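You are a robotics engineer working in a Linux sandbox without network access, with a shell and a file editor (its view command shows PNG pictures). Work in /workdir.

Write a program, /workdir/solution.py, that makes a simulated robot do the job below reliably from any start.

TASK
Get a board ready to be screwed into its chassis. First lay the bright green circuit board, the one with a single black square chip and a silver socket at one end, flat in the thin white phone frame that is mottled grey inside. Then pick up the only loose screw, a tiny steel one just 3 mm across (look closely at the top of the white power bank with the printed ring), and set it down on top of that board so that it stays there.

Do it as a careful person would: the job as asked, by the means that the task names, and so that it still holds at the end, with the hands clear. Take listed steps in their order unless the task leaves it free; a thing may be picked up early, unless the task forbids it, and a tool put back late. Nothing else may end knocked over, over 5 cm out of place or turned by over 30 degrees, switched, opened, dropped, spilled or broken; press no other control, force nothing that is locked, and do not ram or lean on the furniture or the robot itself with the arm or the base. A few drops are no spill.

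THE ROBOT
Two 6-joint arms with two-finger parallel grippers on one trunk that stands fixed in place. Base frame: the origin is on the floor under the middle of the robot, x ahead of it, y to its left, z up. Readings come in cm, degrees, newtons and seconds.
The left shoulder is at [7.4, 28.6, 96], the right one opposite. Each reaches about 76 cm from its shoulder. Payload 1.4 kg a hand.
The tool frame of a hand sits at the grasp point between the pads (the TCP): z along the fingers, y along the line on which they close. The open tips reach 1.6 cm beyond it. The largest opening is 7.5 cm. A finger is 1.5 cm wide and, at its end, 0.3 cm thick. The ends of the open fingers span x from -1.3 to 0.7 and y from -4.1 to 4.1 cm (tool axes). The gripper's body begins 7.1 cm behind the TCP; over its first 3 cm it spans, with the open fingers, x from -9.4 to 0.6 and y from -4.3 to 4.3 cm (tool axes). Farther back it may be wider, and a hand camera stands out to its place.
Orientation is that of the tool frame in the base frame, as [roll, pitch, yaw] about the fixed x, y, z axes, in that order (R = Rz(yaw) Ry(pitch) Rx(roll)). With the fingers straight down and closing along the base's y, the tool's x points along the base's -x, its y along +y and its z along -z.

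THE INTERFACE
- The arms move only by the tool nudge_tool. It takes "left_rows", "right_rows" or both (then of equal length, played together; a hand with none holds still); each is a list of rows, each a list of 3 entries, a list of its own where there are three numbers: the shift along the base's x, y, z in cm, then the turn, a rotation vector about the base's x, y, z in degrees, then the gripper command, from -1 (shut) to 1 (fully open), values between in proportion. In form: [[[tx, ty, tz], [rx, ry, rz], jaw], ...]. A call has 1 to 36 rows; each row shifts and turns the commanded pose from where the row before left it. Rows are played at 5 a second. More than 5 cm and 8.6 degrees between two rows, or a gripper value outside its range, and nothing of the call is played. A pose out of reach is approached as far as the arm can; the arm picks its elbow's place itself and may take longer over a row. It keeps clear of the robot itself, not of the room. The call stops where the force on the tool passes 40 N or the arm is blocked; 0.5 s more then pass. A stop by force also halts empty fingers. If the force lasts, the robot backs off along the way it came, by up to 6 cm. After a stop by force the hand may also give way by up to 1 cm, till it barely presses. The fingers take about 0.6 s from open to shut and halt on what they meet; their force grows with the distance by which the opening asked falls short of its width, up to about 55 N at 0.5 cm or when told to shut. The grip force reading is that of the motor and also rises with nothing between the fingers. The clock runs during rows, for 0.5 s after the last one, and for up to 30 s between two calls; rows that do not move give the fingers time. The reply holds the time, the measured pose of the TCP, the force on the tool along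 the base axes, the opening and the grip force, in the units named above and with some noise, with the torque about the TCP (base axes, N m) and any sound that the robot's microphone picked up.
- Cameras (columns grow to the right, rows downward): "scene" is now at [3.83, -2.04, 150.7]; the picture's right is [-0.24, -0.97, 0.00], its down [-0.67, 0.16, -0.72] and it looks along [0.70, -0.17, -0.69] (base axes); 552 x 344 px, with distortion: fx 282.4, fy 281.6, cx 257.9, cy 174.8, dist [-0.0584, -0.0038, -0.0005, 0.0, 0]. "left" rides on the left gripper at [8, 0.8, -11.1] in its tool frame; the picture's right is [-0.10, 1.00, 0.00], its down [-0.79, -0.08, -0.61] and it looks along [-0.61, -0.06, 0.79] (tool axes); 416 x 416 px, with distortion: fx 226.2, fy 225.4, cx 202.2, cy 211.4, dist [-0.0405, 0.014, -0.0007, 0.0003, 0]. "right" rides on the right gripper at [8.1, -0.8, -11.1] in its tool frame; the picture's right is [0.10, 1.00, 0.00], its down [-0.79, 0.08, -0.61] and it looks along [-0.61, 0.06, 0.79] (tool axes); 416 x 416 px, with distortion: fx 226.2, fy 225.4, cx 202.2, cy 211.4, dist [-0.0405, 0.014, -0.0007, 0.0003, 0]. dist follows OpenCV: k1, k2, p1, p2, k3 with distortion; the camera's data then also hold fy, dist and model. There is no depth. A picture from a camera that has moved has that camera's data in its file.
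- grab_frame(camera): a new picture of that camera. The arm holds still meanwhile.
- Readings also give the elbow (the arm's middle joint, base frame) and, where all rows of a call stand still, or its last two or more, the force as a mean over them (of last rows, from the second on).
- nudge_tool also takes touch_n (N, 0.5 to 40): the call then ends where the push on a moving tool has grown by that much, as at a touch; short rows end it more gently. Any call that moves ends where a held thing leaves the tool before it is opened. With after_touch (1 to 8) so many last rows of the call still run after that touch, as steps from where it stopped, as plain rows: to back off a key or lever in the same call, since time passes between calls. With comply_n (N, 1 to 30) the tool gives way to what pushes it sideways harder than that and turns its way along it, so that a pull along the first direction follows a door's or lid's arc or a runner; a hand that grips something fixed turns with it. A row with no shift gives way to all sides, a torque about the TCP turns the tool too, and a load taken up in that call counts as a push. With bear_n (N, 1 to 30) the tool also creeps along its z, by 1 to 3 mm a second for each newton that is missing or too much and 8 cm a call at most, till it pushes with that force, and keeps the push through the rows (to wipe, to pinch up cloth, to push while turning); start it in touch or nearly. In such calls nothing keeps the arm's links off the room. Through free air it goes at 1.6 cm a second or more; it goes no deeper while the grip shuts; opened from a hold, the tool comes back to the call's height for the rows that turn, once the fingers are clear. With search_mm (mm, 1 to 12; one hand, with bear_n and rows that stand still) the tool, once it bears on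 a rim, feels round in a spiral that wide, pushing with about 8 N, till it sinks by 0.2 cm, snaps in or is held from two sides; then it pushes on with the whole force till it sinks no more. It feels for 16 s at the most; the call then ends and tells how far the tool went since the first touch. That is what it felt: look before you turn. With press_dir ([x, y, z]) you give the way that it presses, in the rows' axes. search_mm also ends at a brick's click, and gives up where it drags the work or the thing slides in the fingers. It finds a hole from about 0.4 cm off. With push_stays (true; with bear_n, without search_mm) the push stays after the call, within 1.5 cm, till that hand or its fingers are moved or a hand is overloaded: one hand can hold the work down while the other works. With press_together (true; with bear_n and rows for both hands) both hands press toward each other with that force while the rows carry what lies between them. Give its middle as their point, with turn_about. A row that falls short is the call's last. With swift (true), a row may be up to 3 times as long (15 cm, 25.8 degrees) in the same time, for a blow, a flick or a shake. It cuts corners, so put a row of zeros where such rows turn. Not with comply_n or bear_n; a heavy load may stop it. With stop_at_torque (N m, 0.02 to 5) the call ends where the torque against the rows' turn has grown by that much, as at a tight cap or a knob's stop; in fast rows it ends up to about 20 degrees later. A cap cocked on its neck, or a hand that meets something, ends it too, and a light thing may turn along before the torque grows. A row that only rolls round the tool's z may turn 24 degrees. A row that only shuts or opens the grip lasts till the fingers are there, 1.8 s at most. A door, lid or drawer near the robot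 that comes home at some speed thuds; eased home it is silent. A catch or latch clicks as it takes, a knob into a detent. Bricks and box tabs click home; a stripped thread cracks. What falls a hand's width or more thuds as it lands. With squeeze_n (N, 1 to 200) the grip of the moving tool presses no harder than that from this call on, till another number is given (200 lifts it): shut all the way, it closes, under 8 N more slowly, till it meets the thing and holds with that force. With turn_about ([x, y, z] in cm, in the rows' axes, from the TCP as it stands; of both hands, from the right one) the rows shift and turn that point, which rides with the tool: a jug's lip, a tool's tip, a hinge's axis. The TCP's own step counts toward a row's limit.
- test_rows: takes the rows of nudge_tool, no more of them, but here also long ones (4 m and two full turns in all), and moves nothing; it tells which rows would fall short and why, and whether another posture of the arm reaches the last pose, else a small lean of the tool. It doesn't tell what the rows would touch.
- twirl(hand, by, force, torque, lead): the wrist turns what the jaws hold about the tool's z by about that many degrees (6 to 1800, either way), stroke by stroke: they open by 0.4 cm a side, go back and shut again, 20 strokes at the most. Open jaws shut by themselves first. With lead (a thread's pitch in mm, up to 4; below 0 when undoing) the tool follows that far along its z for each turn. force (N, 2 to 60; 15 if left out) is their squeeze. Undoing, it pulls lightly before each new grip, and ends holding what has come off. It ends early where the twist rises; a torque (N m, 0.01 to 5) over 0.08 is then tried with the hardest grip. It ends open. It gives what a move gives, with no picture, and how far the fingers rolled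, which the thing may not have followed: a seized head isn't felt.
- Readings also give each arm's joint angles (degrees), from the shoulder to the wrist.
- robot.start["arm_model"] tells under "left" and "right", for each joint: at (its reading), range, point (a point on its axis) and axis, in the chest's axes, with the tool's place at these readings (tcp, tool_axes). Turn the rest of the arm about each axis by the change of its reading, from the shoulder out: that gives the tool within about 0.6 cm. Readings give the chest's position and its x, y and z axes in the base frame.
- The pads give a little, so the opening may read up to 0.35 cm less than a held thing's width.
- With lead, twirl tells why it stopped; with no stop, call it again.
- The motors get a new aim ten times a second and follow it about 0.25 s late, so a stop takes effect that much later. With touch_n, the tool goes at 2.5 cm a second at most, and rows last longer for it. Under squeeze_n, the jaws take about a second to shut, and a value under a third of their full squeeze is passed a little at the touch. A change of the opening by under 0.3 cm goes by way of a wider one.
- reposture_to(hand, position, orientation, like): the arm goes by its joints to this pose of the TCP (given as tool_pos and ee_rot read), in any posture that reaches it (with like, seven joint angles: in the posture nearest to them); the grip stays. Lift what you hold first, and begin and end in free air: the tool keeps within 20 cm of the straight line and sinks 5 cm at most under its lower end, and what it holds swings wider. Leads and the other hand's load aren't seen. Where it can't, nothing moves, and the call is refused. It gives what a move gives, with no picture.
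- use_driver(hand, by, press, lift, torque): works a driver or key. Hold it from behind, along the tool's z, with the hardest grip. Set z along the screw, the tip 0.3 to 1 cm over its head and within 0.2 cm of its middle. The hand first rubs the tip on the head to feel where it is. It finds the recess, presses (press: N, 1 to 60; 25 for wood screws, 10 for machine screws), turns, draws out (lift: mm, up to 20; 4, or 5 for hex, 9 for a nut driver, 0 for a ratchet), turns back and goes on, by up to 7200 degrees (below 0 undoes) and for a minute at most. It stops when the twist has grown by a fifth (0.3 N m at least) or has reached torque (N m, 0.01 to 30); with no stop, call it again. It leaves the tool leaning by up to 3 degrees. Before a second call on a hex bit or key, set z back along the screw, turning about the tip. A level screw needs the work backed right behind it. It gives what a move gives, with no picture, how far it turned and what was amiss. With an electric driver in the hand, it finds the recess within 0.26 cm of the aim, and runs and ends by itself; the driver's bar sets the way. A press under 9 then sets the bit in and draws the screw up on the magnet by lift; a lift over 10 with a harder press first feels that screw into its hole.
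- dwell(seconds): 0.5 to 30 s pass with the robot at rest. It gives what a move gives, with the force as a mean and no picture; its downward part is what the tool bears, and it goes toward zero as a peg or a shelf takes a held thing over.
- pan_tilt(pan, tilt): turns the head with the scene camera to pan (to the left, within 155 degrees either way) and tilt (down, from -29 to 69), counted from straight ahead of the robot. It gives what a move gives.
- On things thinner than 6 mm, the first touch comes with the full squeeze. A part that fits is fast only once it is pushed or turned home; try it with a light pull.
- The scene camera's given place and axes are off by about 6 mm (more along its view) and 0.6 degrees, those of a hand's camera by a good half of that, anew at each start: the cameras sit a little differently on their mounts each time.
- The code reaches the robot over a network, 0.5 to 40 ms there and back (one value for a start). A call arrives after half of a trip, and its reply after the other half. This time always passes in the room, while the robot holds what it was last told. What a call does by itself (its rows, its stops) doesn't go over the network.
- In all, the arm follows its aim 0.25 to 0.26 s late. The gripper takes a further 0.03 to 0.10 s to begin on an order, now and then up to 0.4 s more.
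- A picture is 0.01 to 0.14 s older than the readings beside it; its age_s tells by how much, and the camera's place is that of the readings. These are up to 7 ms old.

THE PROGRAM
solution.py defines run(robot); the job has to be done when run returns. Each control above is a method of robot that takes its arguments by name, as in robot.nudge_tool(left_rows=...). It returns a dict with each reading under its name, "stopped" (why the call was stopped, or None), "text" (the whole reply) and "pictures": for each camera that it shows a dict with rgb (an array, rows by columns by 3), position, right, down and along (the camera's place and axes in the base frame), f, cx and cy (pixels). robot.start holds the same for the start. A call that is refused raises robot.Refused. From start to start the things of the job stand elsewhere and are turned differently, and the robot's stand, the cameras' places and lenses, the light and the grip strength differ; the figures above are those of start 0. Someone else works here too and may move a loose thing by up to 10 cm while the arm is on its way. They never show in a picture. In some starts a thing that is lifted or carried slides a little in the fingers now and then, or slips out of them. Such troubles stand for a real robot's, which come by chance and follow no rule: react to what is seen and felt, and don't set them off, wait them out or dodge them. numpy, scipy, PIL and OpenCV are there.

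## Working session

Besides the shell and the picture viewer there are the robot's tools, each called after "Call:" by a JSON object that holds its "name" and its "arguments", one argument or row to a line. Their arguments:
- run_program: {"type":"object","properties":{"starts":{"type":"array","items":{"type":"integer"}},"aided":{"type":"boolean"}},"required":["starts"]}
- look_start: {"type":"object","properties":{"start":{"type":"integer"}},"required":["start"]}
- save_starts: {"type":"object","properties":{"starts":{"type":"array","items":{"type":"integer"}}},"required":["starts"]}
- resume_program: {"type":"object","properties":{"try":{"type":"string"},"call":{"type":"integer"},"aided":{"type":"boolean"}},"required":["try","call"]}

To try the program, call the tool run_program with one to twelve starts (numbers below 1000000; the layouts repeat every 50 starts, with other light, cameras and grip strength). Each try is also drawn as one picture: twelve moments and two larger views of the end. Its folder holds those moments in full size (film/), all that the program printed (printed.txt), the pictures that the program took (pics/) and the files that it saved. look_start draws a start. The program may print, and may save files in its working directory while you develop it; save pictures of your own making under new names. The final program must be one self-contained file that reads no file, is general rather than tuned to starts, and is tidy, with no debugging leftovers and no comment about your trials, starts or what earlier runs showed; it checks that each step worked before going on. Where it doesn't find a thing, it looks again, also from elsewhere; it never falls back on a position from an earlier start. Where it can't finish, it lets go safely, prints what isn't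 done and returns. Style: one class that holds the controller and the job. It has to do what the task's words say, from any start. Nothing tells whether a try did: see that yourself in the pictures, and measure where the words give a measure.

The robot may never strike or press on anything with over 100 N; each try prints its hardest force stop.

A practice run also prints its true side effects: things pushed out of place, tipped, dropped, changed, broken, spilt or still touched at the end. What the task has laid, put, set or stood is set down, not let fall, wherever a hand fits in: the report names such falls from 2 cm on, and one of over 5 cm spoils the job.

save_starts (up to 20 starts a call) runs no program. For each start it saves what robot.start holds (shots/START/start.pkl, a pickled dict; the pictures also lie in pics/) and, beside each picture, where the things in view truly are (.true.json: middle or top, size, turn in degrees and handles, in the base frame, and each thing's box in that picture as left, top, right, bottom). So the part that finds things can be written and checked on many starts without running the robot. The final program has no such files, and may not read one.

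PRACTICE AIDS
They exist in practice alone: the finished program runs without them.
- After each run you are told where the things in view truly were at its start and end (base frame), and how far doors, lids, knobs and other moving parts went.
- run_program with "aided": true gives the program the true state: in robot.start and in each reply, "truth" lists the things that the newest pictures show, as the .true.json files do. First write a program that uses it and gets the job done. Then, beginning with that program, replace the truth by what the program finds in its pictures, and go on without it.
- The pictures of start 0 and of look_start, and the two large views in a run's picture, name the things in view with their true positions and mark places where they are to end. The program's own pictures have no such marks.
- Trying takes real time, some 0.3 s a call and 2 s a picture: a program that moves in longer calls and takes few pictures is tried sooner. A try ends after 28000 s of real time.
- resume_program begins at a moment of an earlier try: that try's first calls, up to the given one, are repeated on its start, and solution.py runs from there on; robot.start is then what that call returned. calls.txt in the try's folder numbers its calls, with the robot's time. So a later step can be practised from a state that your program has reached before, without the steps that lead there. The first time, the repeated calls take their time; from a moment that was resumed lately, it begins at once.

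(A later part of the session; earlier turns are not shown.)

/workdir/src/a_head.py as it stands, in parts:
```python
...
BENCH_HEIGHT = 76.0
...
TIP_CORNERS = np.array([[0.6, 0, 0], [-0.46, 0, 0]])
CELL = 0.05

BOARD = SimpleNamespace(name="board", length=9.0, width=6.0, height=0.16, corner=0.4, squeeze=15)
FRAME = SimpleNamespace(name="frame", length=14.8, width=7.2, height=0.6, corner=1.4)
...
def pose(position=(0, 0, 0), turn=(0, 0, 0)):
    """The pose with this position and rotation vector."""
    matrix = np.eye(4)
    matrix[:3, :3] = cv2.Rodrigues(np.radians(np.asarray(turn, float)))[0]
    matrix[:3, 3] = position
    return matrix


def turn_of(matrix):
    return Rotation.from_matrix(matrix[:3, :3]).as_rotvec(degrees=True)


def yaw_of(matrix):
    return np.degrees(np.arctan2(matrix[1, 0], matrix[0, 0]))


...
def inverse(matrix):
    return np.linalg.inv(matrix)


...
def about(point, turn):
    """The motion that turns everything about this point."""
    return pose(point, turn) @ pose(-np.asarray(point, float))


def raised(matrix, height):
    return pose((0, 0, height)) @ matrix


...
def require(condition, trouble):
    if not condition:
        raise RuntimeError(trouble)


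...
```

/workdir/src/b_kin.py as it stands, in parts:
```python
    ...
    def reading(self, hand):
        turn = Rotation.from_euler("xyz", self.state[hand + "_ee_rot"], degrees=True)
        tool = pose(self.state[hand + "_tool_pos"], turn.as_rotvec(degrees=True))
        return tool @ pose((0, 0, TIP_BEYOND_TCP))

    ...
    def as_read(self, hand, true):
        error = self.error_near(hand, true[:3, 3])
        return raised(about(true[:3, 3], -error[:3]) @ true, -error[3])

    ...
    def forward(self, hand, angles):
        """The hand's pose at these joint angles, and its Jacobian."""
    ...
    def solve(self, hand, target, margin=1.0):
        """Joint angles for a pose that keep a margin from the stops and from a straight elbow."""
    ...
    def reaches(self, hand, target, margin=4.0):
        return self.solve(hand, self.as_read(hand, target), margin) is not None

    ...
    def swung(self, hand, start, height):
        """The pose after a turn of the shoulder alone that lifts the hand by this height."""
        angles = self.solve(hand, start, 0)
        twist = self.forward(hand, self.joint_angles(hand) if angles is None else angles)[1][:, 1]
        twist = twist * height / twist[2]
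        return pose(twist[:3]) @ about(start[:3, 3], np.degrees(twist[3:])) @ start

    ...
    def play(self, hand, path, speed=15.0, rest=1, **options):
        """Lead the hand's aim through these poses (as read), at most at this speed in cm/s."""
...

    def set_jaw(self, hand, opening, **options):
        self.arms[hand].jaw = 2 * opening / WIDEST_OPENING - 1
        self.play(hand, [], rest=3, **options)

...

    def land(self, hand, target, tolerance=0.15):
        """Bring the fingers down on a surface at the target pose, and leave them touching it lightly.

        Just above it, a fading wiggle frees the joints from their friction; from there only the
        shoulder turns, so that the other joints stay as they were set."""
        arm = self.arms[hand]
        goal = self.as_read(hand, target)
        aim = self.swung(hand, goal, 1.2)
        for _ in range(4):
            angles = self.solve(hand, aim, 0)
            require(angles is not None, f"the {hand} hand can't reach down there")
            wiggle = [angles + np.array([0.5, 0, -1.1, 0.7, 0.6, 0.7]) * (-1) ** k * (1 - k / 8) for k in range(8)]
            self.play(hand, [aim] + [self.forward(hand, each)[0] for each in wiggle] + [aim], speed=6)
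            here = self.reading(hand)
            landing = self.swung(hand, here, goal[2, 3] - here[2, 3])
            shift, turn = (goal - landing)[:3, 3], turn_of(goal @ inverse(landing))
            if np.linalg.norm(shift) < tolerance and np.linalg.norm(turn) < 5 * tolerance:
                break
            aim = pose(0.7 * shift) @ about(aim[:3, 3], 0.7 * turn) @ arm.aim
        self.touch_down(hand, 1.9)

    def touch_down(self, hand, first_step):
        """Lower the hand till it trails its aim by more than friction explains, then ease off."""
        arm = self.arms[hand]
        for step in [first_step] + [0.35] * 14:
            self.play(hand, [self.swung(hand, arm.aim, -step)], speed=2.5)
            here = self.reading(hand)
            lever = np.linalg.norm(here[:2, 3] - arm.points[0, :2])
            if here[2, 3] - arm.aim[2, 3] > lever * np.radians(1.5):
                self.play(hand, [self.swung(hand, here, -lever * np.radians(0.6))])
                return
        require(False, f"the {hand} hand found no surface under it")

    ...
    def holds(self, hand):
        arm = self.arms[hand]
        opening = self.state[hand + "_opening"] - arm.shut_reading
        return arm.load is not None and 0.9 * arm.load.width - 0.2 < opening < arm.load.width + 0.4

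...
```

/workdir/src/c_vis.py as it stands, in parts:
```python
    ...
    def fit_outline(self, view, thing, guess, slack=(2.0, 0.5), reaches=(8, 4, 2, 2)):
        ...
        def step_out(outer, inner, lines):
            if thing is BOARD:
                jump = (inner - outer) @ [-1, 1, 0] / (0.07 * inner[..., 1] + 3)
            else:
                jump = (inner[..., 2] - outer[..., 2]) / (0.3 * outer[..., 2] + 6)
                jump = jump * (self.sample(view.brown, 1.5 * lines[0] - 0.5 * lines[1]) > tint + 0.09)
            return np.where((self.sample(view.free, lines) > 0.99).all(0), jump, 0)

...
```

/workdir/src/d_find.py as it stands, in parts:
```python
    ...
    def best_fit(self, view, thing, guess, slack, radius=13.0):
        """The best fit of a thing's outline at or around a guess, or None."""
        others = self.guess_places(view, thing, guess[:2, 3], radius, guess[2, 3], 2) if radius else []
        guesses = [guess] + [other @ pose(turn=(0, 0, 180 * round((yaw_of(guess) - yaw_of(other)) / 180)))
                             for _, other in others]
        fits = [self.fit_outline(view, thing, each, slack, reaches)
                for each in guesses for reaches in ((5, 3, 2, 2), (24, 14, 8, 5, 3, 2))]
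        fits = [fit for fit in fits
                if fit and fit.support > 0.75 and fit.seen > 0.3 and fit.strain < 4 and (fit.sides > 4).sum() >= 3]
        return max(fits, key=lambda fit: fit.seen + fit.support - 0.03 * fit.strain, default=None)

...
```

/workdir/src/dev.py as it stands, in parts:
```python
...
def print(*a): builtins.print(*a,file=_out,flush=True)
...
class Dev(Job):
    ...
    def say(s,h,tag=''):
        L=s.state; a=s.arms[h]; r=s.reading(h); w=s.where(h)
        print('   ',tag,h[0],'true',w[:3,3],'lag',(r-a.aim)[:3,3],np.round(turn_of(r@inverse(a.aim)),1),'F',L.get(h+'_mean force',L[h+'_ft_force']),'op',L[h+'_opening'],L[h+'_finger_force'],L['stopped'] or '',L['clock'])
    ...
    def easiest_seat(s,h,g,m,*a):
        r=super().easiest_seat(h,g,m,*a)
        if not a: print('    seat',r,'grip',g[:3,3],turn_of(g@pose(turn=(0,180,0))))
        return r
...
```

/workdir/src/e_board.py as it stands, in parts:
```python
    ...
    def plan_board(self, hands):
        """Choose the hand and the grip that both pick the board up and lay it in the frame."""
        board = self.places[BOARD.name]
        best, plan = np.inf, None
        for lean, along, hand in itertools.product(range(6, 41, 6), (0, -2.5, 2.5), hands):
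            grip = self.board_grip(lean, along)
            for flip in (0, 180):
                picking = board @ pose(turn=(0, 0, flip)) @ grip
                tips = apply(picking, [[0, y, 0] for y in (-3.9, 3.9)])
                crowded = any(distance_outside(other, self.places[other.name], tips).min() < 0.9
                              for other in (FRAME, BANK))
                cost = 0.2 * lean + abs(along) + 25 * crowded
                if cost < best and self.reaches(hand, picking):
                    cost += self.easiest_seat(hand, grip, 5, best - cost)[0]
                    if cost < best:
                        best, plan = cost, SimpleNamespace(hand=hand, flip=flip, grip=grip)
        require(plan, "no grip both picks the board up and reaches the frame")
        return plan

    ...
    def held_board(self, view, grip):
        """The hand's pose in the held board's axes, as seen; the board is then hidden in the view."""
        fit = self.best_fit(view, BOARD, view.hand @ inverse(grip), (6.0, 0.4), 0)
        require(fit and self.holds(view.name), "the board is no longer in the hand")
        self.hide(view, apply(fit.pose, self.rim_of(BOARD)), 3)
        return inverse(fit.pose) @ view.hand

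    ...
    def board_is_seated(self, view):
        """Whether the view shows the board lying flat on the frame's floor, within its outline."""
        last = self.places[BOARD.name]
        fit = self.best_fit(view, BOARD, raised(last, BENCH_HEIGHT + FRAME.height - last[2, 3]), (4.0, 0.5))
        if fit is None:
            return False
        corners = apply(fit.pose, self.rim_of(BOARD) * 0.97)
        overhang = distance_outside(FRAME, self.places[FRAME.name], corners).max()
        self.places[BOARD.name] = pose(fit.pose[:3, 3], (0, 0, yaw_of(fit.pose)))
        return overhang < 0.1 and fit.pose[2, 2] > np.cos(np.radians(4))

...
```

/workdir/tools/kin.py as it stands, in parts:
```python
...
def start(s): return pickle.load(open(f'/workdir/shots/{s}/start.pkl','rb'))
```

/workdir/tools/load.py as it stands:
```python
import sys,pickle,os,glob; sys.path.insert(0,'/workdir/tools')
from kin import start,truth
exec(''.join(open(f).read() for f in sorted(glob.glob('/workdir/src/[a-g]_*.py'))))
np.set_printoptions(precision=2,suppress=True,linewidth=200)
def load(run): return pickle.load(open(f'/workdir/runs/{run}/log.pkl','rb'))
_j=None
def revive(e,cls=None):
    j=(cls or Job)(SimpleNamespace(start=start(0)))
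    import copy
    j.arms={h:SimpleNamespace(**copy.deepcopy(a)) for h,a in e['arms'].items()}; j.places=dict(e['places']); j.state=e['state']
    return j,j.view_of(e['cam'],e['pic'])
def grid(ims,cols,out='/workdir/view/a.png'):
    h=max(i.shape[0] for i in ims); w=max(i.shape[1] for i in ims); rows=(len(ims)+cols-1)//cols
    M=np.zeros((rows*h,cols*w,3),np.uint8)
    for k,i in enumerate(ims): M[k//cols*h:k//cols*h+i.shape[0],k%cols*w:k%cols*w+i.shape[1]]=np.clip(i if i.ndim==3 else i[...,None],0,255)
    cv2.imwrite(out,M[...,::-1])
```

```bash
cd /workdir; python3 - <<'E'
p='/workdir/src/c_vis.py'; s=open(p).read()
s=s.replace("jump = (inner[..., 2] - outer[..., 2]) / (0.3 * outer[..., 2] + 6)","jump = (inner - outer) @ [-0.6, 0, 1] / (0.1 * outer[..., 0] + 2)")
open(p,'w').write(s)
p='/workdir/src/d_find.py'; s=open(p).read()
a=s.index('        fits = [fit for fit in fits\n'); b=s.index('        return max(fits')
s=s[:a]+'''
        def credible(fit):
            if np.linalg.norm((fit.pose - guess)[:3, 3]) < 0.7 and fit.strain < 1.5:
                return fit.support > 0.5 and fit.seen > 0.2
            return fit.support > 0.75 and fit.seen > 0.3 and fit.strain < 4 and (fit.sides > 4).sum() >= 3

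        fits = [fit for fit in fits if fit and credible(fit)]
'''+s[b:]
open(p,'w').write(s)
p='/workdir/src/b_kin.py'; s=open(p).read()
a=s.index('    def land(self'); b=s.index('    def touch_down')
s=s[:a]+'''    def land(self, hand, target, tolerance):
        """Bring the hand down on a surface at the target pose, again if it comes to rest too far off."""
        goal = aim = self.as_read(hand, target)
        for _ in range(3):
            self.poise(hand, aim, tolerance)
            self.touch_down(hand)
            miss = (goal - self.reading(hand))[:3, 3] * [1, 1, 0]
            if np.linalg.norm(miss) < 1.5 * tolerance:
                return
            aim = pose(0.8 * miss) @ aim
        require(np.linalg.norm(miss) < 3 * tolerance, f"the {hand} hand doesn't come down where it should")

    def poise(self, hand, goal, tolerance):
        """Settle a shoulder's turn above the goal; a fading wiggle frees the joints from their friction."""
        aim = self.swung(hand, goal, POISE_HEIGHT)
        for _ in range(4):
            angles = self.solve(hand, aim, 0)
            require(angles is not None, f"the {hand} hand can't reach down there")
            wiggle = [angles + np.array([0.5, 0, -1.1, 0.7, 0.6, 0.7]) * (-1) ** k * (1 - k / 8) for k in range(8)]
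            self.play(hand, [aim] * 3 + [self.forward(hand, each)[0] for each in wiggle] + [aim], speed=6)
            here = self.reading(hand)
            landing = self.swung(hand, here, goal[2, 3] - here[2, 3])
            shift, turn = (goal - landing)[:3, 3], turn_of(goal @ inverse(landing))
            if np.linalg.norm(shift) < tolerance and np.linalg.norm(turn) < 5 * tolerance:
                return
            aim = pose(0.7 * shift) @ about(aim[:3, 3], 0.7 * turn) @ aim

'''+s[b:]
s=s.replace('def touch_down(self, hand, first_step):','def touch_down(self, hand):').replace('[first_step] + [0.35]','[POISE_HEIGHT + 0.7] + [0.35]')
s=s.replace('''"""Lower the hand till it trails''','''"""Lower the hand by the shoulder till it trails''')
open(p,'w').write(s)
p='/workdir/src/a_head.py'; s=open(p).read()
s=s.replace('CELL = 0.05','POISE_HEIGHT = 1.2\nCELL = 0.05')
open(p,'w').write(s)
p='/workdir/src/e_board.py'; s=open(p).read()
s=s.replace('''                cost = 0.2 * lean + abs(along) + 25 * crowded
                if cost < best and self.reaches(hand, picking):
                    cost += self.easiest_seat(hand, grip, 5, best - cost)[0]
''','''                cost = 0.2 * lean + abs(along) + 25 * crowded
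                angles = self.solve(hand, self.as_read(hand, picking), 4) if cost < best else None
                if angles is not None:
                    cost += 0.6 * max(0, 58 - angles[2])
                    cost += self.easiest_seat(hand, grip, 5, best - cost)[0]
''')
s=s.replace("fit = self.best_fit(view, BOARD, raised(last, BENCH_HEIGHT + FRAME.height - last[2, 3]), (4.0, 0.5))","fit = self.best_fit(view, BOARD, raised(last, BENCH_HEIGHT + FRAME.height - last[2, 3]), (0.3, 0.02))")
s=s.replace("        return overhang < 0.1 and fit.pose[2, 2] > np.cos(np.radians(4))","        return overhang < 0.05")
s=s.replace('''        require(fit and self.holds(view.name), "the board is no longer in the hand")
''','''        require(self.holds(view.name), "the board is no longer in the hand")
        require(fit, "the board isn't to be made out in the hand")
''')
open(p,'w').write(s)
p='/workdir/src/dev.py'; s=open(p).read()
s=s.replace('''    def set_jaw''','''    def touch_down(s,h):
        s.say(h,'poised'); super().touch_down(h); s.say(h,'down')
    def board_is_seated(s,v):
        r=super().board_is_seated(v); m=inverse(s.places['frame'])@s.places['board']; print('    seated',r,m[:3,3],yaw_of(m)); return r
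    def set_jaw''')
open(p,'w').write(s)
E
cat > tools/res.py <<'E'
import sys,glob,re,pickle,numpy as np
# res.py runprefix : board pose in the frame's axes, from the last logged truth
for d in sorted(glob.glob(f'/workdir/runs/{sys.argv[1]}_*'),key=lambda d:int(d.split('start')[1])):
    try: L=pickle.load(open(d+'/log.pkl','rb'))
    except Exception: print(d,'no log'); continue
    T={}
    for e in L: T.update(e['truth'])
    o=open(d+'/out.txt').read(); msg=[l for l in o.splitlines() if re.match(r'^(lay_|move_|set_|[a-z_]+: |True|False|\w*Error|not done)',l)]
    s=''
    if 'charging board' in T:
        b,f=T['charging board'],T['white phone frame']; a=np.radians(f['yaw']); d_=np.array(b['centre'])-f['centre']
        s='along %.2f across %.2f dz %.2f yaw %.0f'%(d_[0]*np.cos(a)+d_[1]*np.sin(a),d_[1]*np.cos(a)-d_[0]*np.sin(a),d_[2],(b['yaw']-f['yaw']+90)%180-90)
    print(d.split('/')[-1],s,msg)
E
./build.sh src/dev.py /tmp/t1.py
```

```text
(no output)
```

Call:
{"name": "run_program", "arguments": {
  "starts": [0,1,10,13,19,24],
  "aided": true
}}

```text
start 0: the program ran to its end; ended at 109 s after 53 calls; force stops 0; side effects: none; picture: runs/017_start0/film.png
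truly, at the start (base frame, cm): charging board middle [44.2, -21.7, 76.3], turned -178.0 degrees; white phone frame middle [68.2, -15.0, 76.3], turned 47.0 degrees; wireless power bank middle [52.9, 10.0, 76.9], turned 0.0 degrees; power bank button middle [55.4, 1.9, 77.9], slid to -0.0 (shut 0.0, open 0.2)
truly, at the end (base frame, cm): charging board middle [68.6, -14.5, 76.9], turned -132.0 degrees; white phone frame middle [68.2, -15.0, 76.3], turned 47.0 degrees; wireless power bank middle [52.9, 10.0, 76.9], turned 0.0 degrees
truly, parts that move: power bank button slides from 0 (shut) to 2 (open) mm: -0 at the start, -0 to -0 on the way, -0 at the end; hot plate dial turns from -50 (shut) to 50 (open) degrees: -50 at the start, -50 to -50 on the way, -50 at the end; charger lid turns from 0 (shut) to 105 (open) degrees: -0 at the start, -0 to -0 on the way, -0 at the end; charger power button slides from 0 (shut) to 2 (open) mm: -0 at the start, -0 to -0 on the way, -0 at the end; hot plate power button slides from 0 (shut) to 2 (open) mm: -0 at the start, -0 to -0 on the way, -0 at the end

start 1: the program ran to its end; ended at 101 s after 57 calls; force stops 0; side effects: none; picture: runs/017_start1/film.png
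truly, at the start (base frame, cm): charging board middle [37.3, -7.1, 76.3], turned -167.0 degrees; white phone frame middle [53.7, -0.2, 76.3], turned -36.0 degrees; power bank button middle [45.4, 11.9, 77.9], slid to -0.0 (shut 0.0, open 0.2); wireless power bank middle [42.9, 20.0, 76.9], turned 0.0 degrees; red opened phone middle [63.5, 12.0, 76.4], turned -90.0 degrees; gold back cover middle [78.0, 20.5, 76.3], turned -4.0 degrees
truly, at the end (base frame, cm): charging board middle [45.7, -2.4, 76.7], turned 169.0 degrees; white phone frame middle [53.7, -0.2, 76.3], turned -36.0 degrees; wireless power bank middle [42.9, 20.0, 76.9], turned 0.0 degrees; power bank button middle [45.4, 11.9, 77.9], slid to -0.0 (shut 0.0, open 0.2)
truly, parts that move: power bank button slides from 0 (shut) to 2 (open) mm: -0 at the start, -0 to -0 on the way, -0 at the end; hot plate dial turns from -50 (shut) to 50 (open) degrees: -50 at the start, -50 to -50 on the way, -50 at the end; charger power button slides from 0 (shut) to 2 (open) mm: -0 at the start, -0 to -0 on the way, -0 at the end; charger lid turns from 0 (shut) to 105 (open) degrees: -0 at the start, -0 to -0 on the way, -0 at the end; hot plate power button slides from 0 (shut) to 2 (open) mm: -0 at the start, -0 to -0 on the way, -0 at the end

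start 10: the program ran to its end; ended at 94 s after 51 calls; force stops 0; side effects: none; picture: runs/017_start10/film.png
truly, at the start (base frame, cm): charging board middle [42.5, -17.8, 76.3], turned 171.0 degrees; white phone frame middle [69.4, -8.6, 76.3], turned -107.0 degrees; wireless power bank middle [52.9, 15.0, 76.9], turned 0.0 degrees; power bank button middle [55.4, 6.9, 77.9], slid to -0.0 (shut 0.0, open 0.2)
truly, at the end (base frame, cm): charging board middle [69.5, -8.2, 76.9], turned -106.0 degrees; white phone frame middle [69.2, -8.6, 76.3], turned -107.0 degrees; wireless power bank middle [52.9, 15.0, 76.9], turned 0.0 degrees
truly, parts that move: power bank button slides from 0 (shut) to 2 (open) mm: -0 at the start, -0 to -0 on the way, -0 at the end; hot plate dial turns from -50 (shut) to 50 (open) degrees: -50 at the start, -50 to -50 on the way, -50 at the end; charger lid turns from 0 (shut) to 105 (open) degrees: -0 at the start, -0 to -0 on the way, -0 at the end; hot plate power button slides from 0 (shut) to 2 (open) mm: -0 at the start, -0 to -0 on the way, -0 at the end; charger power button slides from 0 (shut) to 2 (open) mm: -0 at the start, -0 to -0 on the way, -0 at the end

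start 13: the program ran to its end; ended at 165 s after 89 calls; force stops 0; side effects: none; picture: runs/017_start13/film.png
truly, at the start (base frame, cm): charging board middle [48.6, -29.5, 76.3], turned -152.0 degrees; white phone frame middle [66.5, -6.5, 76.3], turned 87.0 degrees; power bank button middle [50.4, 6.9, 77.9], slid to -0.0 (shut 0.0, open 0.2); wireless power bank middle [47.9, 15.0, 76.9], turned 0.0 degrees; red opened phone middle [68.5, 7.0, 76.4], turned -90.0 degrees
truly, at the end (base frame, cm): charging board middle [71.7, -6.0, 76.9], turned -91.0 degrees; white phone frame middle [67.5, -6.1, 76.3], turned 87.0 degrees; wireless power bank middle [47.9, 15.0, 76.9], turned 0.0 degrees; power bank button middle [50.4, 6.9, 77.9], slid to -0.0 (shut 0.0, open 0.2)
truly, parts that move: power bank button slides from 0 (shut) to 2 (open) mm: -0 at the start, -0 to -0 on the way, -0 at the end; hot plate dial turns from -50 (shut) to 50 (open) degrees: -50 at the start, -50 to -50 on the way, -50 at the end; hot plate power button slides from 0 (shut) to 2 (open) mm: -0 at the start, -0 to -0 on the way, -0 at the end; charger lid turns from 0 (shut) to 105 (open) degrees: -0 at the start, -0 to -0 on the way, -0 at the end; alcohol spray bottle trigger turns from 0 (shut) to 20 (open) degrees: -0 at the start, -0 to -0 on the way, -0 at the end

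start 19: the program ran to its end; ended at 101 s after 57 calls; force stops 0; side effects: none; picture: runs/017_start19/film.png
truly, at the start (base frame, cm): charging board middle [39.3, -29.7, 76.3], turned 34.0 degrees; white phone frame middle [62.9, -11.8, 76.3], turned -86.0 degrees; wireless power bank middle [47.9, 10.0, 76.9], turned 0.0 degrees; power bank button middle [50.4, 1.9, 77.9], slid to -0.0 (shut 0.0, open 0.2); red opened phone middle [68.5, 2.0, 76.4], turned -90.0 degrees
truly, at the end (base frame, cm): charging board middle [62.9, -11.6, 76.9], turned -87.0 degrees; white phone frame middle [63.0, -11.7, 76.3], turned -86.0 degrees; wireless power bank middle [47.9, 10.0, 76.9], turned 0.0 degrees
truly, parts that move: power bank button slides from 0 (shut) to 2 (open) mm: -0 at the start, -0 to -0 on the way, -0 at the end; hot plate dial turns from -50 (shut) to 50 (open) degrees: -50 at the start, -50 to -50 on the way, -50 at the end; charger lid turns from 0 (shut) to 105 (open) degrees: -0 at the start, -0 to -0 on the way, -0 at the end; hot plate power button slides from 0 (shut) to 2 (open) mm: -0 at the start, -0 to -0 on the way, -0 at the end; charger power button slides from 0 (shut) to 2 (open) mm: -0 at the start, -0 to -0 on the way, -0 at the end

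start 24: the program ran to its end; ended at 62 s after 29 calls; force stops 0; side effects: none; picture: runs/017_start24/film.png
truly, at the start (base frame, cm): charging board middle [37.6, -15.4, 76.3], turned -170.0 degrees; white phone frame middle [61.6, -11.4, 76.3], turned -66.0 degrees; wireless power bank middle [47.9, 10.0, 76.9], turned 0.0 degrees; power bank button middle [50.4, 1.9, 77.9], slid to -0.0 (shut 0.0, open 0.2); red opened phone middle [68.5, 2.0, 76.4], turned -90.0 degrees
truly, at the end (base frame, cm): charging board middle [58.1, -12.0, 76.9], turned -81.0 degrees; white phone frame middle [61.6, -11.4, 76.3], turned -66.0 degrees; wireless power bank middle [47.9, 10.0, 76.9], turned 0.0 degrees
truly, parts that move: power bank button slides from 0 (shut) to 2 (open) mm: -0 at the start, -0 to -0 on the way, -0 at the end; hot plate dial turns from -50 (shut) to 50 (open) degrees: -50 at the start, -50 to -50 on the way, -50 at the end; hot plate power button slides from 0 (shut) to 2 (open) mm: -0 at the start, -0 to -0 on the way, -0 at the end; charger lid turns from 0 (shut) to 105 (open) degrees: -0 at the start, -0 to -0 on the way, -0 at the end; charger power button slides from 0 (shut) to 2 (open) mm: -0 at the start, -0 to -0 on the way, -0 at the end
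```

```bash
cd /workdir; python3 tools/res.py 017; grep -h -E "poised|down|landed|seat|plan" runs/017_start{0,10,13}/out.txt | cut -c1-170
```

```text
017_start0 along 0.64 across 0.05 dz 0.60 yaw 1 ["lay_board: the board doesn't lie flat within the frame", 'lay_board: no grip both picks the board up and reaches the frame', 'False']
017_start1 along -6.10 across -6.41 dz 3.30 yaw 29 ['lay_board: the left hand stopped: stopped in row 7 (left hand): the held thing left the tool; the commanded pose is now the measured one', 'lay_board: the left hand stopped: stopped in row 7 (left hand): the held thing left the tool; the commanded pose is now the measured one', 'False']
017_start10 along -0.47 across 0.17 dz 0.60 yaw 1 ["lay_board: the board doesn't lie flat within the frame", 'lay_board: no grip both picks the board up and reaches the frame', 'False']
017_start13 along -25.21 across 7.09 dz 2.30 yaw -56 ["lay_board: the right hand doesn't come down where it should", 'lay_board: the right hand stopped: stopped in row 25 (right hand): the held thing left the tool; the commanded pose is now the measured one', 'False']
017_start19 along -0.11 across -0.09 dz 0.60 yaw -1 ["lay_board: the board doesn't lie flat within the frame", 'lay_board: no grip both picks the board up and reaches the frame', 'False']
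017_start24 along -0.88 across -3.44 dz 0.60 yaw -15 ['lay_board: the right hand stopped: stopped in row 20 (right hand): the held thing left the tool; the commanded pose is now the measured one', 'lay_board: no grip both picks the board up and reaches the frame', 'False']
plan right 0 [-2.5   0.    0.35] lean 36
plan right 0 [-2.5   0.    0.35] lean 36
    poised r true [ 45.1  -25.84  77.74] lag [-0.01  0.03  0.19] [ 0.1 -0.2  0.1] F [-1.7, 0.6, 0.1] op 7.5 0.1  43.2
    down r true [ 44.35 -25.83  76.18] lag [0.23 0.06 0.47] [ 0.2 -0.6  0.1] F [-2.1, -0.6, 3.9] op 7.5 0.1  47.7
    landed miss [-0.15  0.13 -0.18] [0.2 0.5 0.1] r true [ 44.35 -25.83  76.18] lag [0.23 0.06 0.47] [ 0.2 -0.6  0.1] F [-2.1, -0.6, 3.9] op 7.5 0.1  47.7
    seat (0, [0, 0, 0]) grip [-2.64 -0.    0.36] [  0.33 -35.51   0.11]
    seat (0, [0, 0, 0]) grip [-2.71  0.    0.36] [ -0.81 -36.21   0.35]
    seat (0, [0, 0, 0]) grip [-2.71  0.01  0.36] [ -0.92 -36.11   0.32]
    poised r true [ 67.69 -15.92  79.59] lag [0.58 0.45 1.43] [ 0.4 -1.7  0.6] F [2.6, -0.5, 0.6] op 5.92 11.1  69.4
    down r true [ 67.83 -15.67  79.51] lag [0.54 0.32 1.58] [ 0.3 -1.6  0.3] F [-5.4, -0.1, -1.0] op 5.92 11.6  71.9
    poised r true [ 66.86 -16.19  79.06] lag [0.41 0.4  0.9 ] [ 0.4 -1.1  0.6] F [2.8, -0.4, -1.4] op 5.92 11.3  78.5
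    down r true [ 67.18 -15.96  79.46] lag [0.56 0.25 1.32] [ 0.4 -1.5  0.4] F [-1.6, -0.3, -0.1] op 5.92 11.7  81.1
    poised r true [ 66.75 -16.32  79.47] lag [0.55 0.42 1.31] [ 0.4 -1.5  0.6] F [-0.6, -0.9, -0.9] op 5.92 11.6  91.0
    down r true [ 67.09 -16.2   79.64] lag [0.6  0.16 1.51] [ 0.3 -1.7  0.2] F [9.7, 1.6, -1.0] op 5.92 11.4  93.6
    landed miss [ 0.12 -0.13  2.68] [ 0.4 -2.9  0.3] r true [ 67.09 -16.2   79.64] lag [0.6  0.16 1.51] [ 0.3 -1.7  0.2] F [9.7, 1.6, -1.0] op 5.92 11.4  93.6
    seated False [ 0.28 -0.05  0.6 ] 0.41820672745901877
plan right 180 [-2.5   0.    0.35] lean 36
plan right 180 [-2.5   0.    0.35] lean 36
    poised r true [ 44.53 -21.55  77.77] lag [0.   0.04 0.22] [ 0.1 -0.2  0.1] F [0.0, 0.2, 1.4] op 7.45 0.1  44.3
    down r true [ 43.85 -21.8   76.17] lag [0.24 0.05 0.48] [ 0.3 -0.6 -0. ] F [-3.1, -1.0, 3.8] op 7.45 0.0  48.8
    landed miss [-0.08 -0.03 -0.19] [-0.1  0.6  0. ] r true [ 43.85 -21.8   76.17] lag [0.24 0.05 0.48] [ 0.3 -0.6 -0. ] F [-3.1, -1.0, 3.8] op 7.45 0.0  48.8
    seat (18, [0, 0, -18]) grip [-2.51 -0.    0.36] [ -0.9  -35.28  -0.25]
    seat (18, [0, 0, -18]) grip [-2.58 -0.16  0.34] [  0.4  -36.09   1.07]
    seat (18, [0, 0, -18]) grip [-2.48 -0.13  0.31] [  0.35 -36.33   0.97]
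    poised r true [ 69.5  -10.26  79.51] lag [ 0.16 -0.04  0.45] [-0.1 -0.3 -0.1] F [-5.0, -1.8, 0.2] op 5.92 12.5  63.0
    down r true [ 69.6  -10.16  77.8 ] lag [0.36 0.06 0.86] [ 0.4 -0.8  0. ] F [-3.9, 0.0, 0.8] op 5.92 12.7  69.2
    poised r true [ 68.65 -10.46  78.06] lag [-0.24 -0.13 -1.  ] [-0.3  1.  -0. ] F [8.1, 1.7, -1.5] op 5.92 12.5  72.7
    down r true [ 69.13 -10.42  77.76] lag [0.55 0.13 0.87] [ 0.6 -1.4  0. ] F [3.9, 1.4, 1.5] op 5.92 12.9  78.8
    landed miss [ 0.1  -0.13 -0.1 ] [ 0.4 -1.1 -0.1] r true [ 69.13 -10.42  77.76] lag [0.55 0.13 0.87] [ 0.6 -1.4  0. ] F [3.9, 1.4, 1.5] op 5.92 12.9  78.8
    seated False [ 0.16 -0.46  0.6 ] 1.0338991101395436
plan right 0 [0.   0.   0.35] lean 36
plan right 0 [0.   0.   0.35] lean 36
    poised r true [ 58.72 -31.17  77.81] lag [-0.01  0.06  0.25] [-0.2 -0.1 -0.1] F [-4.4, 0.9, 0.5] op 7.46 0.1  43.3
    down r true [ 58.33 -31.26  76.27] lag [ 0.3  -0.15  0.68] [-0.1 -0.7 -0.1] F [0.0, 0.6, 1.4] op 7.46 0.1  48.6
    landed miss [ 0.06 -0.08 -0.08] [-0.2  0.2 -0.2] r true [ 58.33 -31.26  76.27] lag [ 0.3  -0.15  0.68] [-0.1 -0.7 -0.1] F [0.0, 0.6, 1.4] op 7.46 0.1  48.6
    seat (18, [0, 0, -18]) grip [-0.09 -0.02  0.39] [ -0.21 -35.81  -0.56]
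    seat (18, [0, 0, -18]) grip [-0.27 -0.    0.5 ] [ -0.69 -35.69   0.24]
    seat (18, [0, 0, -18]) grip [-0.17  0.    0.45] [ -1.29 -35.91  -0.29]
    poised r true [66.2  -5.93 79.48] lag [ 0.06 -0.05  0.33] [ 0.1  0.1 -0.1] F [-1.5, -0.6, 1.5] op 5.92 12.7  63.6
    down r true [66.85 -5.68 78.01] lag [0.77 0.23 0.84] [ 0.5 -1.6 -0.1] F [10.6, 3.1, 0.0] op 5.92 12.6  69.8
    poised r true [65.01 -6.33 78.06] lag [-0.38 -0.27 -1.1 ] [-0.3  1.2 -0.3] F [-3.4, -0.5, 0.5] op 5.92 12.5  76.6
    down r true [65.35 -6.1  77.61] lag [0.21 0.06 0.72] [ 0.2 -0.7  0. ] F [2.0, 0.4, 1.7] op 5.92 13.0  83.7
    poised r true [65.47 -6.1  78.5 ] lag [-0.21 -0.05 -0.65] [-0.1  0.7 -0.1] F [5.9, 2.2, -0.8] op 5.92 13.1  87.2
    down r true [65.52 -5.76 77.53] lag [0.28 0.14 0.81] [ 0.3 -0.8 -0.1] F [4.9, 0.2, 1.2] op 5.92 12.7  94.2
lay_board: the right hand doesn't come down where it should
    poised r true [ 58.77 -31.21  77.64] lag [-0.02  0.09  0.22] [-0.1 -0.   0. ] F [1.2, -0.2, 0.5] op 5.92 13.1  104.2
    down r true [ 58.46 -31.25  76.22] lag [ 0.21 -0.06  0.66] [-0.1 -0.7 -0.1] F [-2.6, 0.8, 1.8] op 5.92 13.1  109.4
    landed miss [ 0.13 -0.    0.  ] [-0.1 -0.   0. ] r true [ 58.46 -31.25  76.22] lag [ 0.21 -0.06  0.66] [-0.1 -0.7 -0.1] F [-2.6, 0.8, 1.8] op 5.92 13.1  109.4
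plan right 0 [0.   0.   0.35] lean 36
plan right 0 [0.   0.   0.35] lean 36
    poised r true [ 58.83 -30.9   77.72] lag [-0.17 -0.    0.17] [-0.3 -0.4 -0.2] F [-1.8, 0.7, 0.4] op 7.49 0.0  138.5
    down r true [ 58.29 -30.71  76.15] lag [0.26 0.08 0.63] [-0.1 -0.6 -0. ] F [1.1, -0.7, 2.1] op 7.49 0.1  143.7
    landed miss [-0.25  0.14 -0.2 ] [-0.2  0.3 -0.2] r true [ 58.29 -30.71  76.15] lag [0.26 0.08 0.63] [-0.1 -0.6 -0. ] F [1.1, -0.7, 2.1] op 7.49 0.1  143.7
    seat (21, [0, 0, -21]) grip [-0.05 -0.02  0.37] [ -0.01 -35.86   0.03]
```

```bash
cd /workdir; for s in 1 24; do echo == $s; tail -n +6 runs/017_start$s/out.txt | cut -c1-200; done; echo == 0;  tail -n +17 runs/017_start0/out.txt | cut -c1-200 | head -14; tail -n 22 runs/017_start13/out.txt | cut -c1-200; cat runs/017_start24/printed.txt | tail
```

```text
== 1
survey {'power bank': (array([43.2 , 20.45, 76.  ]), 90), 'frame': (array([54.05, -0.2 , 76.  ]), 144), 'board': (array([37.35, -6.75, 76.  ]), 12)}
plan left 0 [0.   0.   0.24] lean 24
  look#1 left t=28 board[37.3, -7.1, 76.3]/-167.0/0
    spot frame [53.85 -1.56 76.  ] 144.5 err [ 2.16  3.09  0.   -1.22] q [32.  56.5 45.3 55.7 90.1 -0.3]
plan left 0 [0.   0.   0.19] lean 18
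  look#2 left t=33 board[37.3, -7.1, 76.3]/-167.0/0
    spot board [36.88 -8.77 76.  ] 12.5 err [ 4.1   2.93  0.   -0.86] q [ 51.3  44.2  71.6  53.1 106.7  61.8]
  look#3 left t=34 board[38.0, -0.9, 76.3]/-164.0/0
    spot board [37.39 -3.03 76.  ] 15.9 err [ 4.42  2.79  0.   -1.18] q [ 52.8  47.   75.1  41.2 106.4  64. ]
  look#4 left t=36 board[38.3, 2.2, 76.3]/-164.0/0
    spot board [38.03  0.71 76.  ] 15.8 err [ 4.02  2.92  0.   -1.11] q [ 48.   39.3  90.8  33.5 105.6  63.1]
  look#5 left t=38 board[38.3, 2.2, 76.3]/-164.0/0
    spot board [38.14  0.87 76.  ] 15.6 err [ 3.8   3.19  0.   -0.98] q [ 43.9  34.9  98.5  29.4 105.   59. ]
    poised l true [38.57  0.42 77.66] lag [ 0.03 -0.08  0.27] [-0.1 -0.1 -0. ] F [-1.2, 0.9, 0.7] op 7.5 0.0  41.2
    down l true [38.03  0.75 75.89] lag [ 0.14 -0.21  0.5 ] [-0.5 -0.6 -0. ] F [-2.4, 1.0, 1.9] op 7.5 0.0  46.6
    landed miss [-0.12 -0.12 -0.3 ] [ 0.3  0.5 -0.2] l true [38.03  0.75 75.89] lag [ 0.14 -0.21  0.5 ] [-0.5 -0.6 -0. ] F [-2.4, 1.0, 1.9] op 7.5 0.0  46.6
  look#6 left t=47 board[38.3, 2.2, 76.3]/-164.0/0
    jaw 0.0 l true [38.    0.77 75.85] lag [ 0.11 -0.18  0.47] [-0.3 -0.2 -0. ] F [-3.16, 3.44, 1.95] op 5.9 12.2  48.8
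  look#7 left t=51 board[39.1, 1.5, 78.7]/-165.0/3
    seat (0, [180, 0, 0]) grip [-0.09 -0.01  0.17] [  0.31 -17.43   0.02]
lay_board: the left hand stopped: stopped in row 7 (left hand): the held thing left the tool; the commanded pose is now the measured one
    jaw 7.5 l true [27.44 39.93 93.3 ] lag [ 0.44 -0.07  0.31] [-0.1 -0.5  0.5] F [2.18, 0.45, 0.42] op 7.5 0.1  61.5
  look#8 scene t=62 board[44.3, -0.7, 76.7]/173.0/5
survey {'power bank': (array([43.2 , 20.45, 76.  ]), 90), 'frame': (array([54.05,  0.15, 76.  ]), 145), 'board': (array([44.7 , -0.45, 76.  ]), 172)}
plan left 180 [0.   0.   0.19] lean 18
  look#9 left t=69 board[44.3, -0.7, 76.7]/173.0/5
    spot frame [53.86 -1.39 76.  ] 144.6 err [ 2.43  2.71  0.   -1.31] q [31.6 49.3 56.5 47.9 89.3  0.2]
plan left 180 [0.   0.   0.19] lean 18
  look#10 left t=72 board[44.3, -0.7, 76.7]/173.0/5
    spot board [43.87 -2.45 76.  ] -6.8 err [ 0.5   6.75  0.   -1.38] q [38.5 42.3 75.2 43.  98.2 30. ]
  look#11 left t=74 board[44.3, -0.7, 76.7]/173.0/5
    spot board [43.77 -2.55 76.  ] -6.7 err [ 0.47  5.99  0.   -1.43] q [ 42.9  42.5  74.1  43.4 104.5  33.4]
  look#12 left t=75 board[44.3, -0.7, 76.7]/173.0/5
    spot board [43.82 -2.45 76.  ] -6.7 err [ 0.12  5.87  0.   -1.5 ] q [ 43.   43.9  79.2  32.6 104.3  33.9]
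    poised l true [44.46 -2.94 78.32] lag [ 0.3  -0.17  0.93] [-0.7 -0.7  0.3] F [-1.5, 0.3, 1.0] op 7.5 0.1  78.8
    down l true [43.94 -2.43 75.84] lag [ 0.24 -0.17  0.68] [-0.5 -0.6  0.2] F [-5.1, 4.3, 0.3] op 7.5 0.0  85.0
    landed miss [ 0.11  0.03 -0.34] [0.4 0.3 0.5] l true [43.94 -2.43 75.84] lag [ 0.24 -0.17  0.68] [-0.5 -0.6  0.2] F [-5.1, 4.3, 0.3] op 7.5 0.0  85.0
  look#13 left t=85 board[44.3, -0.7, 76.7]/173.0/5
    jaw 0.0 l true [44.06 -2.5  75.97] lag [ 0.36 -0.24  0.81] [-0.6 -0.7  0.2] F [-3.62, 3.33, 0.81] op 5.9 14.1  87.4
  look#14 left t=89 board[45.0, -1.8, 79.6]/173.0/6
    seat (0, [180, 0, 0]) grip [-0.01  0.    0.26] [ -0.12 -18.     0.95]
lay_board: the left hand stopped: stopped in row 7 (left hand): the held thing left the tool; the commanded pose is now the measured one
False
    jaw 7.5 l true [27.41 39.73 93.81] lag [ 0.41 -0.27  0.81] [ 0.  -0.9 -0.2] F [2.72, 0.99, 1.31] op 7.5 0.1  100.6
== 24
survey {'power bank': (array([48.1,  9.6, 76. ]), 90), 'frame': (array([ 61.75, -12.1 ,  76.  ]), 114), 'board': (array([ 37.35, -15.85,  76.  ]), 10)}
plan right 0 [0.   0.   0.06] lean 6
  look#1 right t=28 board[37.6, -15.4, 76.3]/-170.0/0
    spot frame [ 61.82 -11.44  76.  ] 118.2 err [ 1.06 -2.52  0.    0.22] q [17.6 54.  51.5 48.8 89.7 -0.4]
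plan right 0 [0.   0.   0.06] lean 6
  look#2 right t=32 board[37.6, -15.4, 76.3]/-170.0/0
    spot board [ 37.62 -15.65  76.  ] 14.0 err [-0.39 -3.67  0.   -0.11] q [ 23.2  28.6 100.3  48.4  91.2  13.5]
  look#3 right t=34 board[37.6, -15.4, 76.3]/-170.0/0
    spot board [ 37.77 -15.9   76.  ] 14.0 err [-0.18 -3.39  0.    0.09] q [ 23.   31.2 103.2  37.   89.4   9.1]
    poised r true [ 38.4  -15.65  77.42] lag [0.06 0.06 0.16] [ 0.1 -0.2  0.2] F [-1.0, -0.3, 0.4] op 7.45 0.1  40.4
    down r true [ 37.65 -15.87  76.07] lag [0.2  0.12 0.38] [ 0.2 -0.5 -0. ] F [-3.2, -1.7, 1.6] op 7.45 0.1  43.9
    landed miss [-0.12  0.04  0.  ] [-0.1  0.9  0.1] r true [ 37.65 -15.87  76.07] lag [0.2  0.12 0.38] [ 0.2 -0.5 -0. ] F [-3.2, -1.7, 1.6] op 7.45 0.1  43.9
  look#4 right t=44 board[37.6, -15.4, 76.3]/-170.0/0
    jaw 0.0 r true [ 37.65 -15.81  76.07] lag [0.2  0.19 0.38] [ 0.3 -0.4  0. ] F [-3.48, -1.89, 1.93] op 5.92 13.2  46.1
  look#5 right t=48 board[39.3, -14.9, 79.5]/-169.0/5
    seat (18, [0, 0, -18]) grip [ 0.03  0.03 -0.04] [-0.19 -5.12 -0.37]
lay_board: the right hand stopped: stopped in row 20 (right hand): the held thing left the tool; the commanded pose is now the measured one
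    jaw 7.5 r true [ 27.05 -42.16  93.13] lag [ 0.05 -0.16  0.13] [-0.1  0.   0.2] F [3.02, -0.84, 0.89] op 7.5 0.0  61.0
  look#6 scene t=62 board[58.1, -12.0, 76.9]/-81.0/0
survey {'power bank': (array([48.1,  9.6, 76. ]), 90), 'frame': (array([ 61.75, -11.75,  76.  ]), 114), 'board': (array([ 58.35, -12.35,  76.  ]), 99)}
lay_board: no grip both picks the board up and reaches the frame
False
== 0
    poised r true [ 45.1  -25.84  77.74] lag [-0.01  0.03  0.19] [ 0.1 -0.2  0.1] F [-1.7, 0.6, 0.1] op 7.5 0.1  43.2
    down r true [ 44.35 -25.83  76.18] lag [0.23 0.06 0.47] [ 0.2 -0.6  0.1] F [-2.1, -0.6, 3.9] op 7.5 0.1  47.7
    landed miss [-0.15  0.13 -0.18] [0.2 0.5 0.1] r true [ 44.35 -25.83  76.18] lag [0.23 0.06 0.47] [ 0.2 -0.6  0.1] F [-2.1, -0.6, 3.9] op 7.5 0.1  47.7
  look#5 right t=48 board[46.8, -26.1, 76.3]/-179.0/0
    jaw 0.0 r true [ 44.39 -25.85  76.2 ] lag [0.28 0.04 0.5 ] [ 0.2 -0.8  0.1] F [-0.08, 0.02, 2.49] op 5.92 12.0  49.9
  look#6 right t=52 board[48.3, -25.9, 79.5]/-179.0/5
    seat (0, [0, 0, 0]) grip [-2.64 -0.    0.36] [  0.33 -35.51   0.11]
  look#7 right t=57 board[69.4, -15.0, 80.3]/-134.0/2
    spot frame [ 68.8 -14.1  76. ] 47.7 err [-0.55  2.54  0.   -0.85] q [  8.6  69.5  37.1  39.1  69.2 -32.7]
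    seat (0, [0, 0, 0]) grip [-2.71  0.    0.36] [ -0.81 -36.21   0.35]
  look#8 right t=59 board[69.5, -14.6, 79.8]/-133.0/4
    spot frame [ 68.8  -14.07  76.  ] 47.7 err [-0.57  2.64  0.   -0.97] q [  8.7  68.4  41.1  35.   68.2 -33.6]
    seat (0, [0, 0, 0]) grip [-2.71  0.01  0.36] [ -0.92 -36.11   0.32]
    poised r true [ 67.69 -15.92  79.59] lag [0.58 0.45 1.43] [ 0.4 -1.7  0.6] F [2.6, -0.5, 0.6] op 5.92 11.1  69.4
    jaw 6.9 r true [ 58.53 -31.25  76.23] lag [ 0.29 -0.06  0.66] [-0.1 -1.  -0. ] F [-1.3, 0.78, 1.77] op 6.94 0.4  110.8
    jaw 7.5 r true [ 27.06 -42.16  92.94] lag [ 0.06 -0.16 -0.06] [ 0.1 -0.1  0.2] F [2.25, -0.24, 0.12] op 7.49 0.0  118.9
  look#9 scene t=120 board[58.5, -31.2, 76.3]/-148.0/0
survey {'power bank': (array([49.15, 15.9 , 76.  ]), 90), 'frame': (array([69.1, -5.8, 76. ]), 86), 'board': (array([ 59.75, -31.25,  76.  ]), 31)}
plan right 0 [0.   0.   0.35] lean 36
  look#10 right t=129 board[58.5, -31.2, 76.3]/-148.0/0
    spot frame [67.61 -5.33 76.  ] 83.7 err [-2.64  0.62  0.   -0.78] q [20.3 62.8 40.2 38.9 88.3  0.2]
plan right 0 [0.   0.   0.35] lean 36
  look#11 right t=133 board[58.5, -31.2, 76.3]/-148.0/0
    spot board [ 58.5  -31.01  76.  ] 28.1 err [-0.45  0.1   0.   -0.54] q [ -6.   44.1  78.1  28.3  69.  -30.6]
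  look#12 right t=135 board[58.5, -31.2, 76.3]/-148.0/0
    spot board [ 58.54 -30.85  76.  ] 28.2 err [-0.93  0.35  0.   -0.53] q [ -5.7  43.9  89.8  12.3  70.3 -28.2]
    poised r true [ 58.83 -30.9   77.72] lag [-0.17 -0.    0.17] [-0.3 -0.4 -0.2] F [-1.8, 0.7, 0.4] op 7.49 0.0  138.5
    down r true [ 58.29 -30.71  76.15] lag [0.26 0.08 0.63] [-0.1 -0.6 -0. ] F [1.1, -0.7, 2.1] op 7.49 0.1  143.7
    landed miss [-0.25  0.14 -0.2 ] [-0.2  0.3 -0.2] r true [ 58.29 -30.71  76.15] lag [0.26 0.08 0.63] [-0.1 -0.6 -0. ] F [1.1, -0.7, 2.1] op 7.49 0.1  143.7
  look#13 right t=144 board[58.5, -31.2, 76.3]/-148.0/0
    jaw 0.0 r true [ 58.34 -30.72  76.15] lag [0.31 0.07 0.62] [-0.  -0.8 -0.1] F [-0.82, -0.17, 1.67] op 5.92 11.4  146.0
  look#14 right t=148 board[59.1, -30.9, 78.6]/-149.0/3
    seat (21, [0, 0, -21]) grip [-0.05 -0.02  0.37] [ -0.01 -35.86   0.03]
lay_board: the right hand stopped: stopped in row 25 (right hand): the held thing left the tool; the commanded pose is now the measured one
False
    jaw 7.5 r true [ 27.09 -41.52  93.01] lag [0.09 0.48 0.01] [-0.1  0.1  0.4] F [2.6, -0.93, 0.64] op 7.49 0.1  165.3
```

View /workdir/runs/017_start0/film.png

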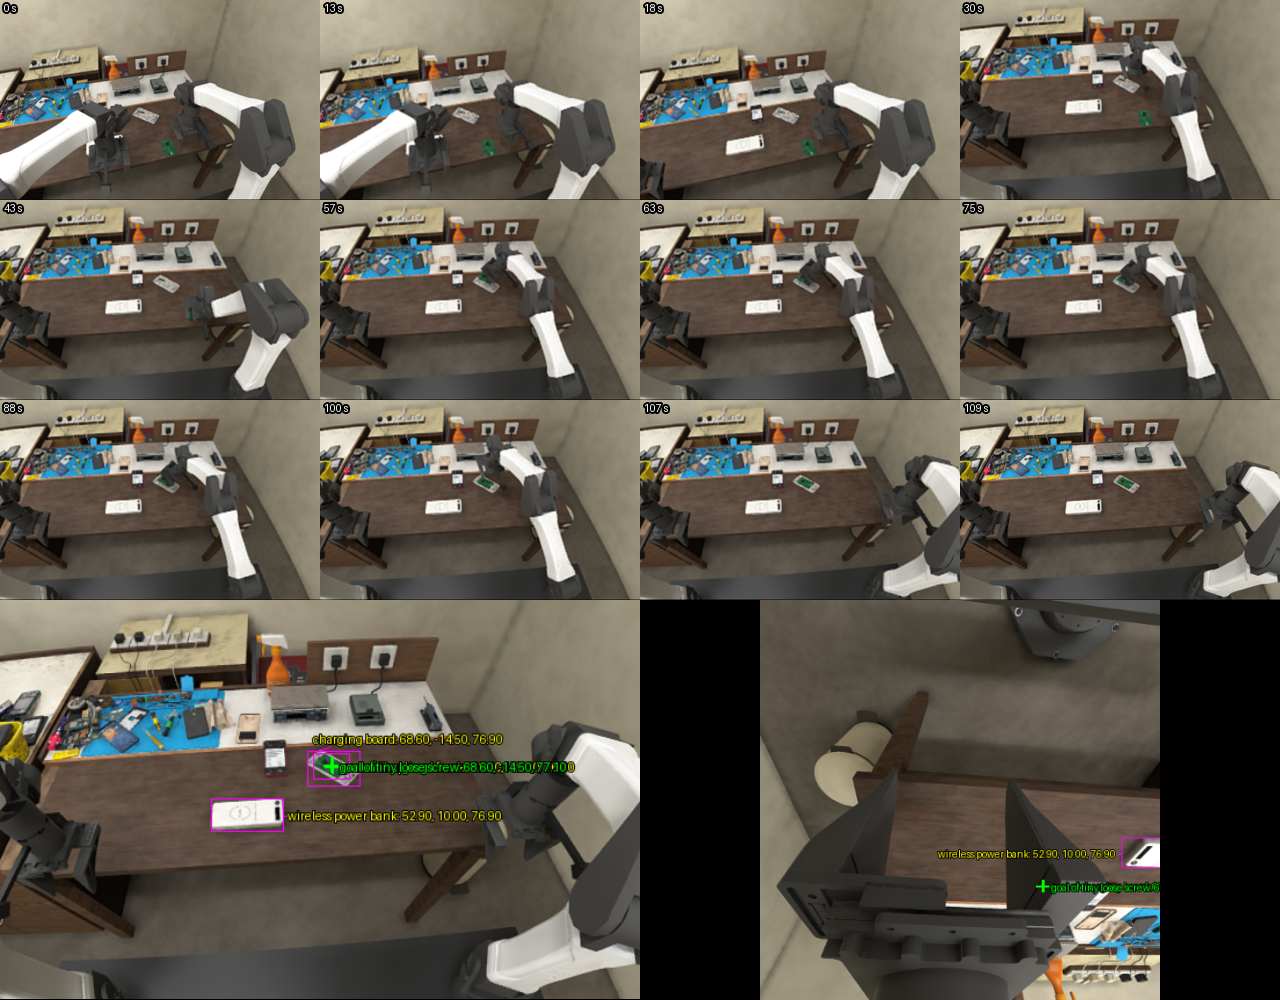

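```bash
cd /workdir; ls runs/017_start0/film; python3 - <<'E'
exec(open('tools/load.py').read())
import glob
fs=sorted(glob.glob('runs/017_start0/film/*'))
ims=[]
for f in fs[5:9]:
    im=cv2.imread(f)[...,::-1]; print(im.shape); h,w=im.shape[:2]
    ims.append(cv2.resize(im[int(.18*h):int(.55*h),int(.42*w):int(.72*w)],None,fx=3.4*640/w,fy=3.4*640/w,interpolation=cv2.INTER_CUBIC))
grid(ims,2)
print(start(0)['arm_model']['right']['range'])
E
sed -n 22,48p runs/017_start0/calls.txt
```

```text
00_0s.png
01_13s.png
02_18s.png
03_30s.png
04_43s.png
05_57s.png
06_63s.png
07_75s.png
08_88s.png
09_100s.png
10_107s.png
11_109s.png
(400, 640, 3)
(400, 640, 3)
(400, 640, 3)
(400, 640, 3)
[[-148.0, 173.0], [-88.0, 118.0], [0.0, 0.0], [2.0, 175.0], [-88.0, 88.0], [2.0, 178.0], [-118.0, 118.0]]
22 47.7 s grab_frame
23 49.9 s nudge_tool
24 51.8 s nudge_tool
25 51.8 s grab_frame
26 56.8 s nudge_tool
27 56.8 s grab_frame
28 58.0 s nudge_tool
29 59.2 s nudge_tool
30 59.2 s grab_frame
31 62.8 s nudge_tool
32 66.1 s nudge_tool
33 69.4 s nudge_tool
34 71.0 s nudge_tool
35 71.9 s nudge_tool
36 75.2 s nudge_tool
37 78.5 s nudge_tool
38 80.0 s nudge_tool
39 81.1 s nudge_tool
40 84.4 s nudge_tool
41 87.7 s nudge_tool
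42 91.0 s nudge_tool
43 92.5 s nudge_tool
44 93.6 s nudge_tool
45 94.7 s nudge_tool
46 97.0 s nudge_tool
47 98.3 s nudge_tool
48 100.5 s nudge_tool
```

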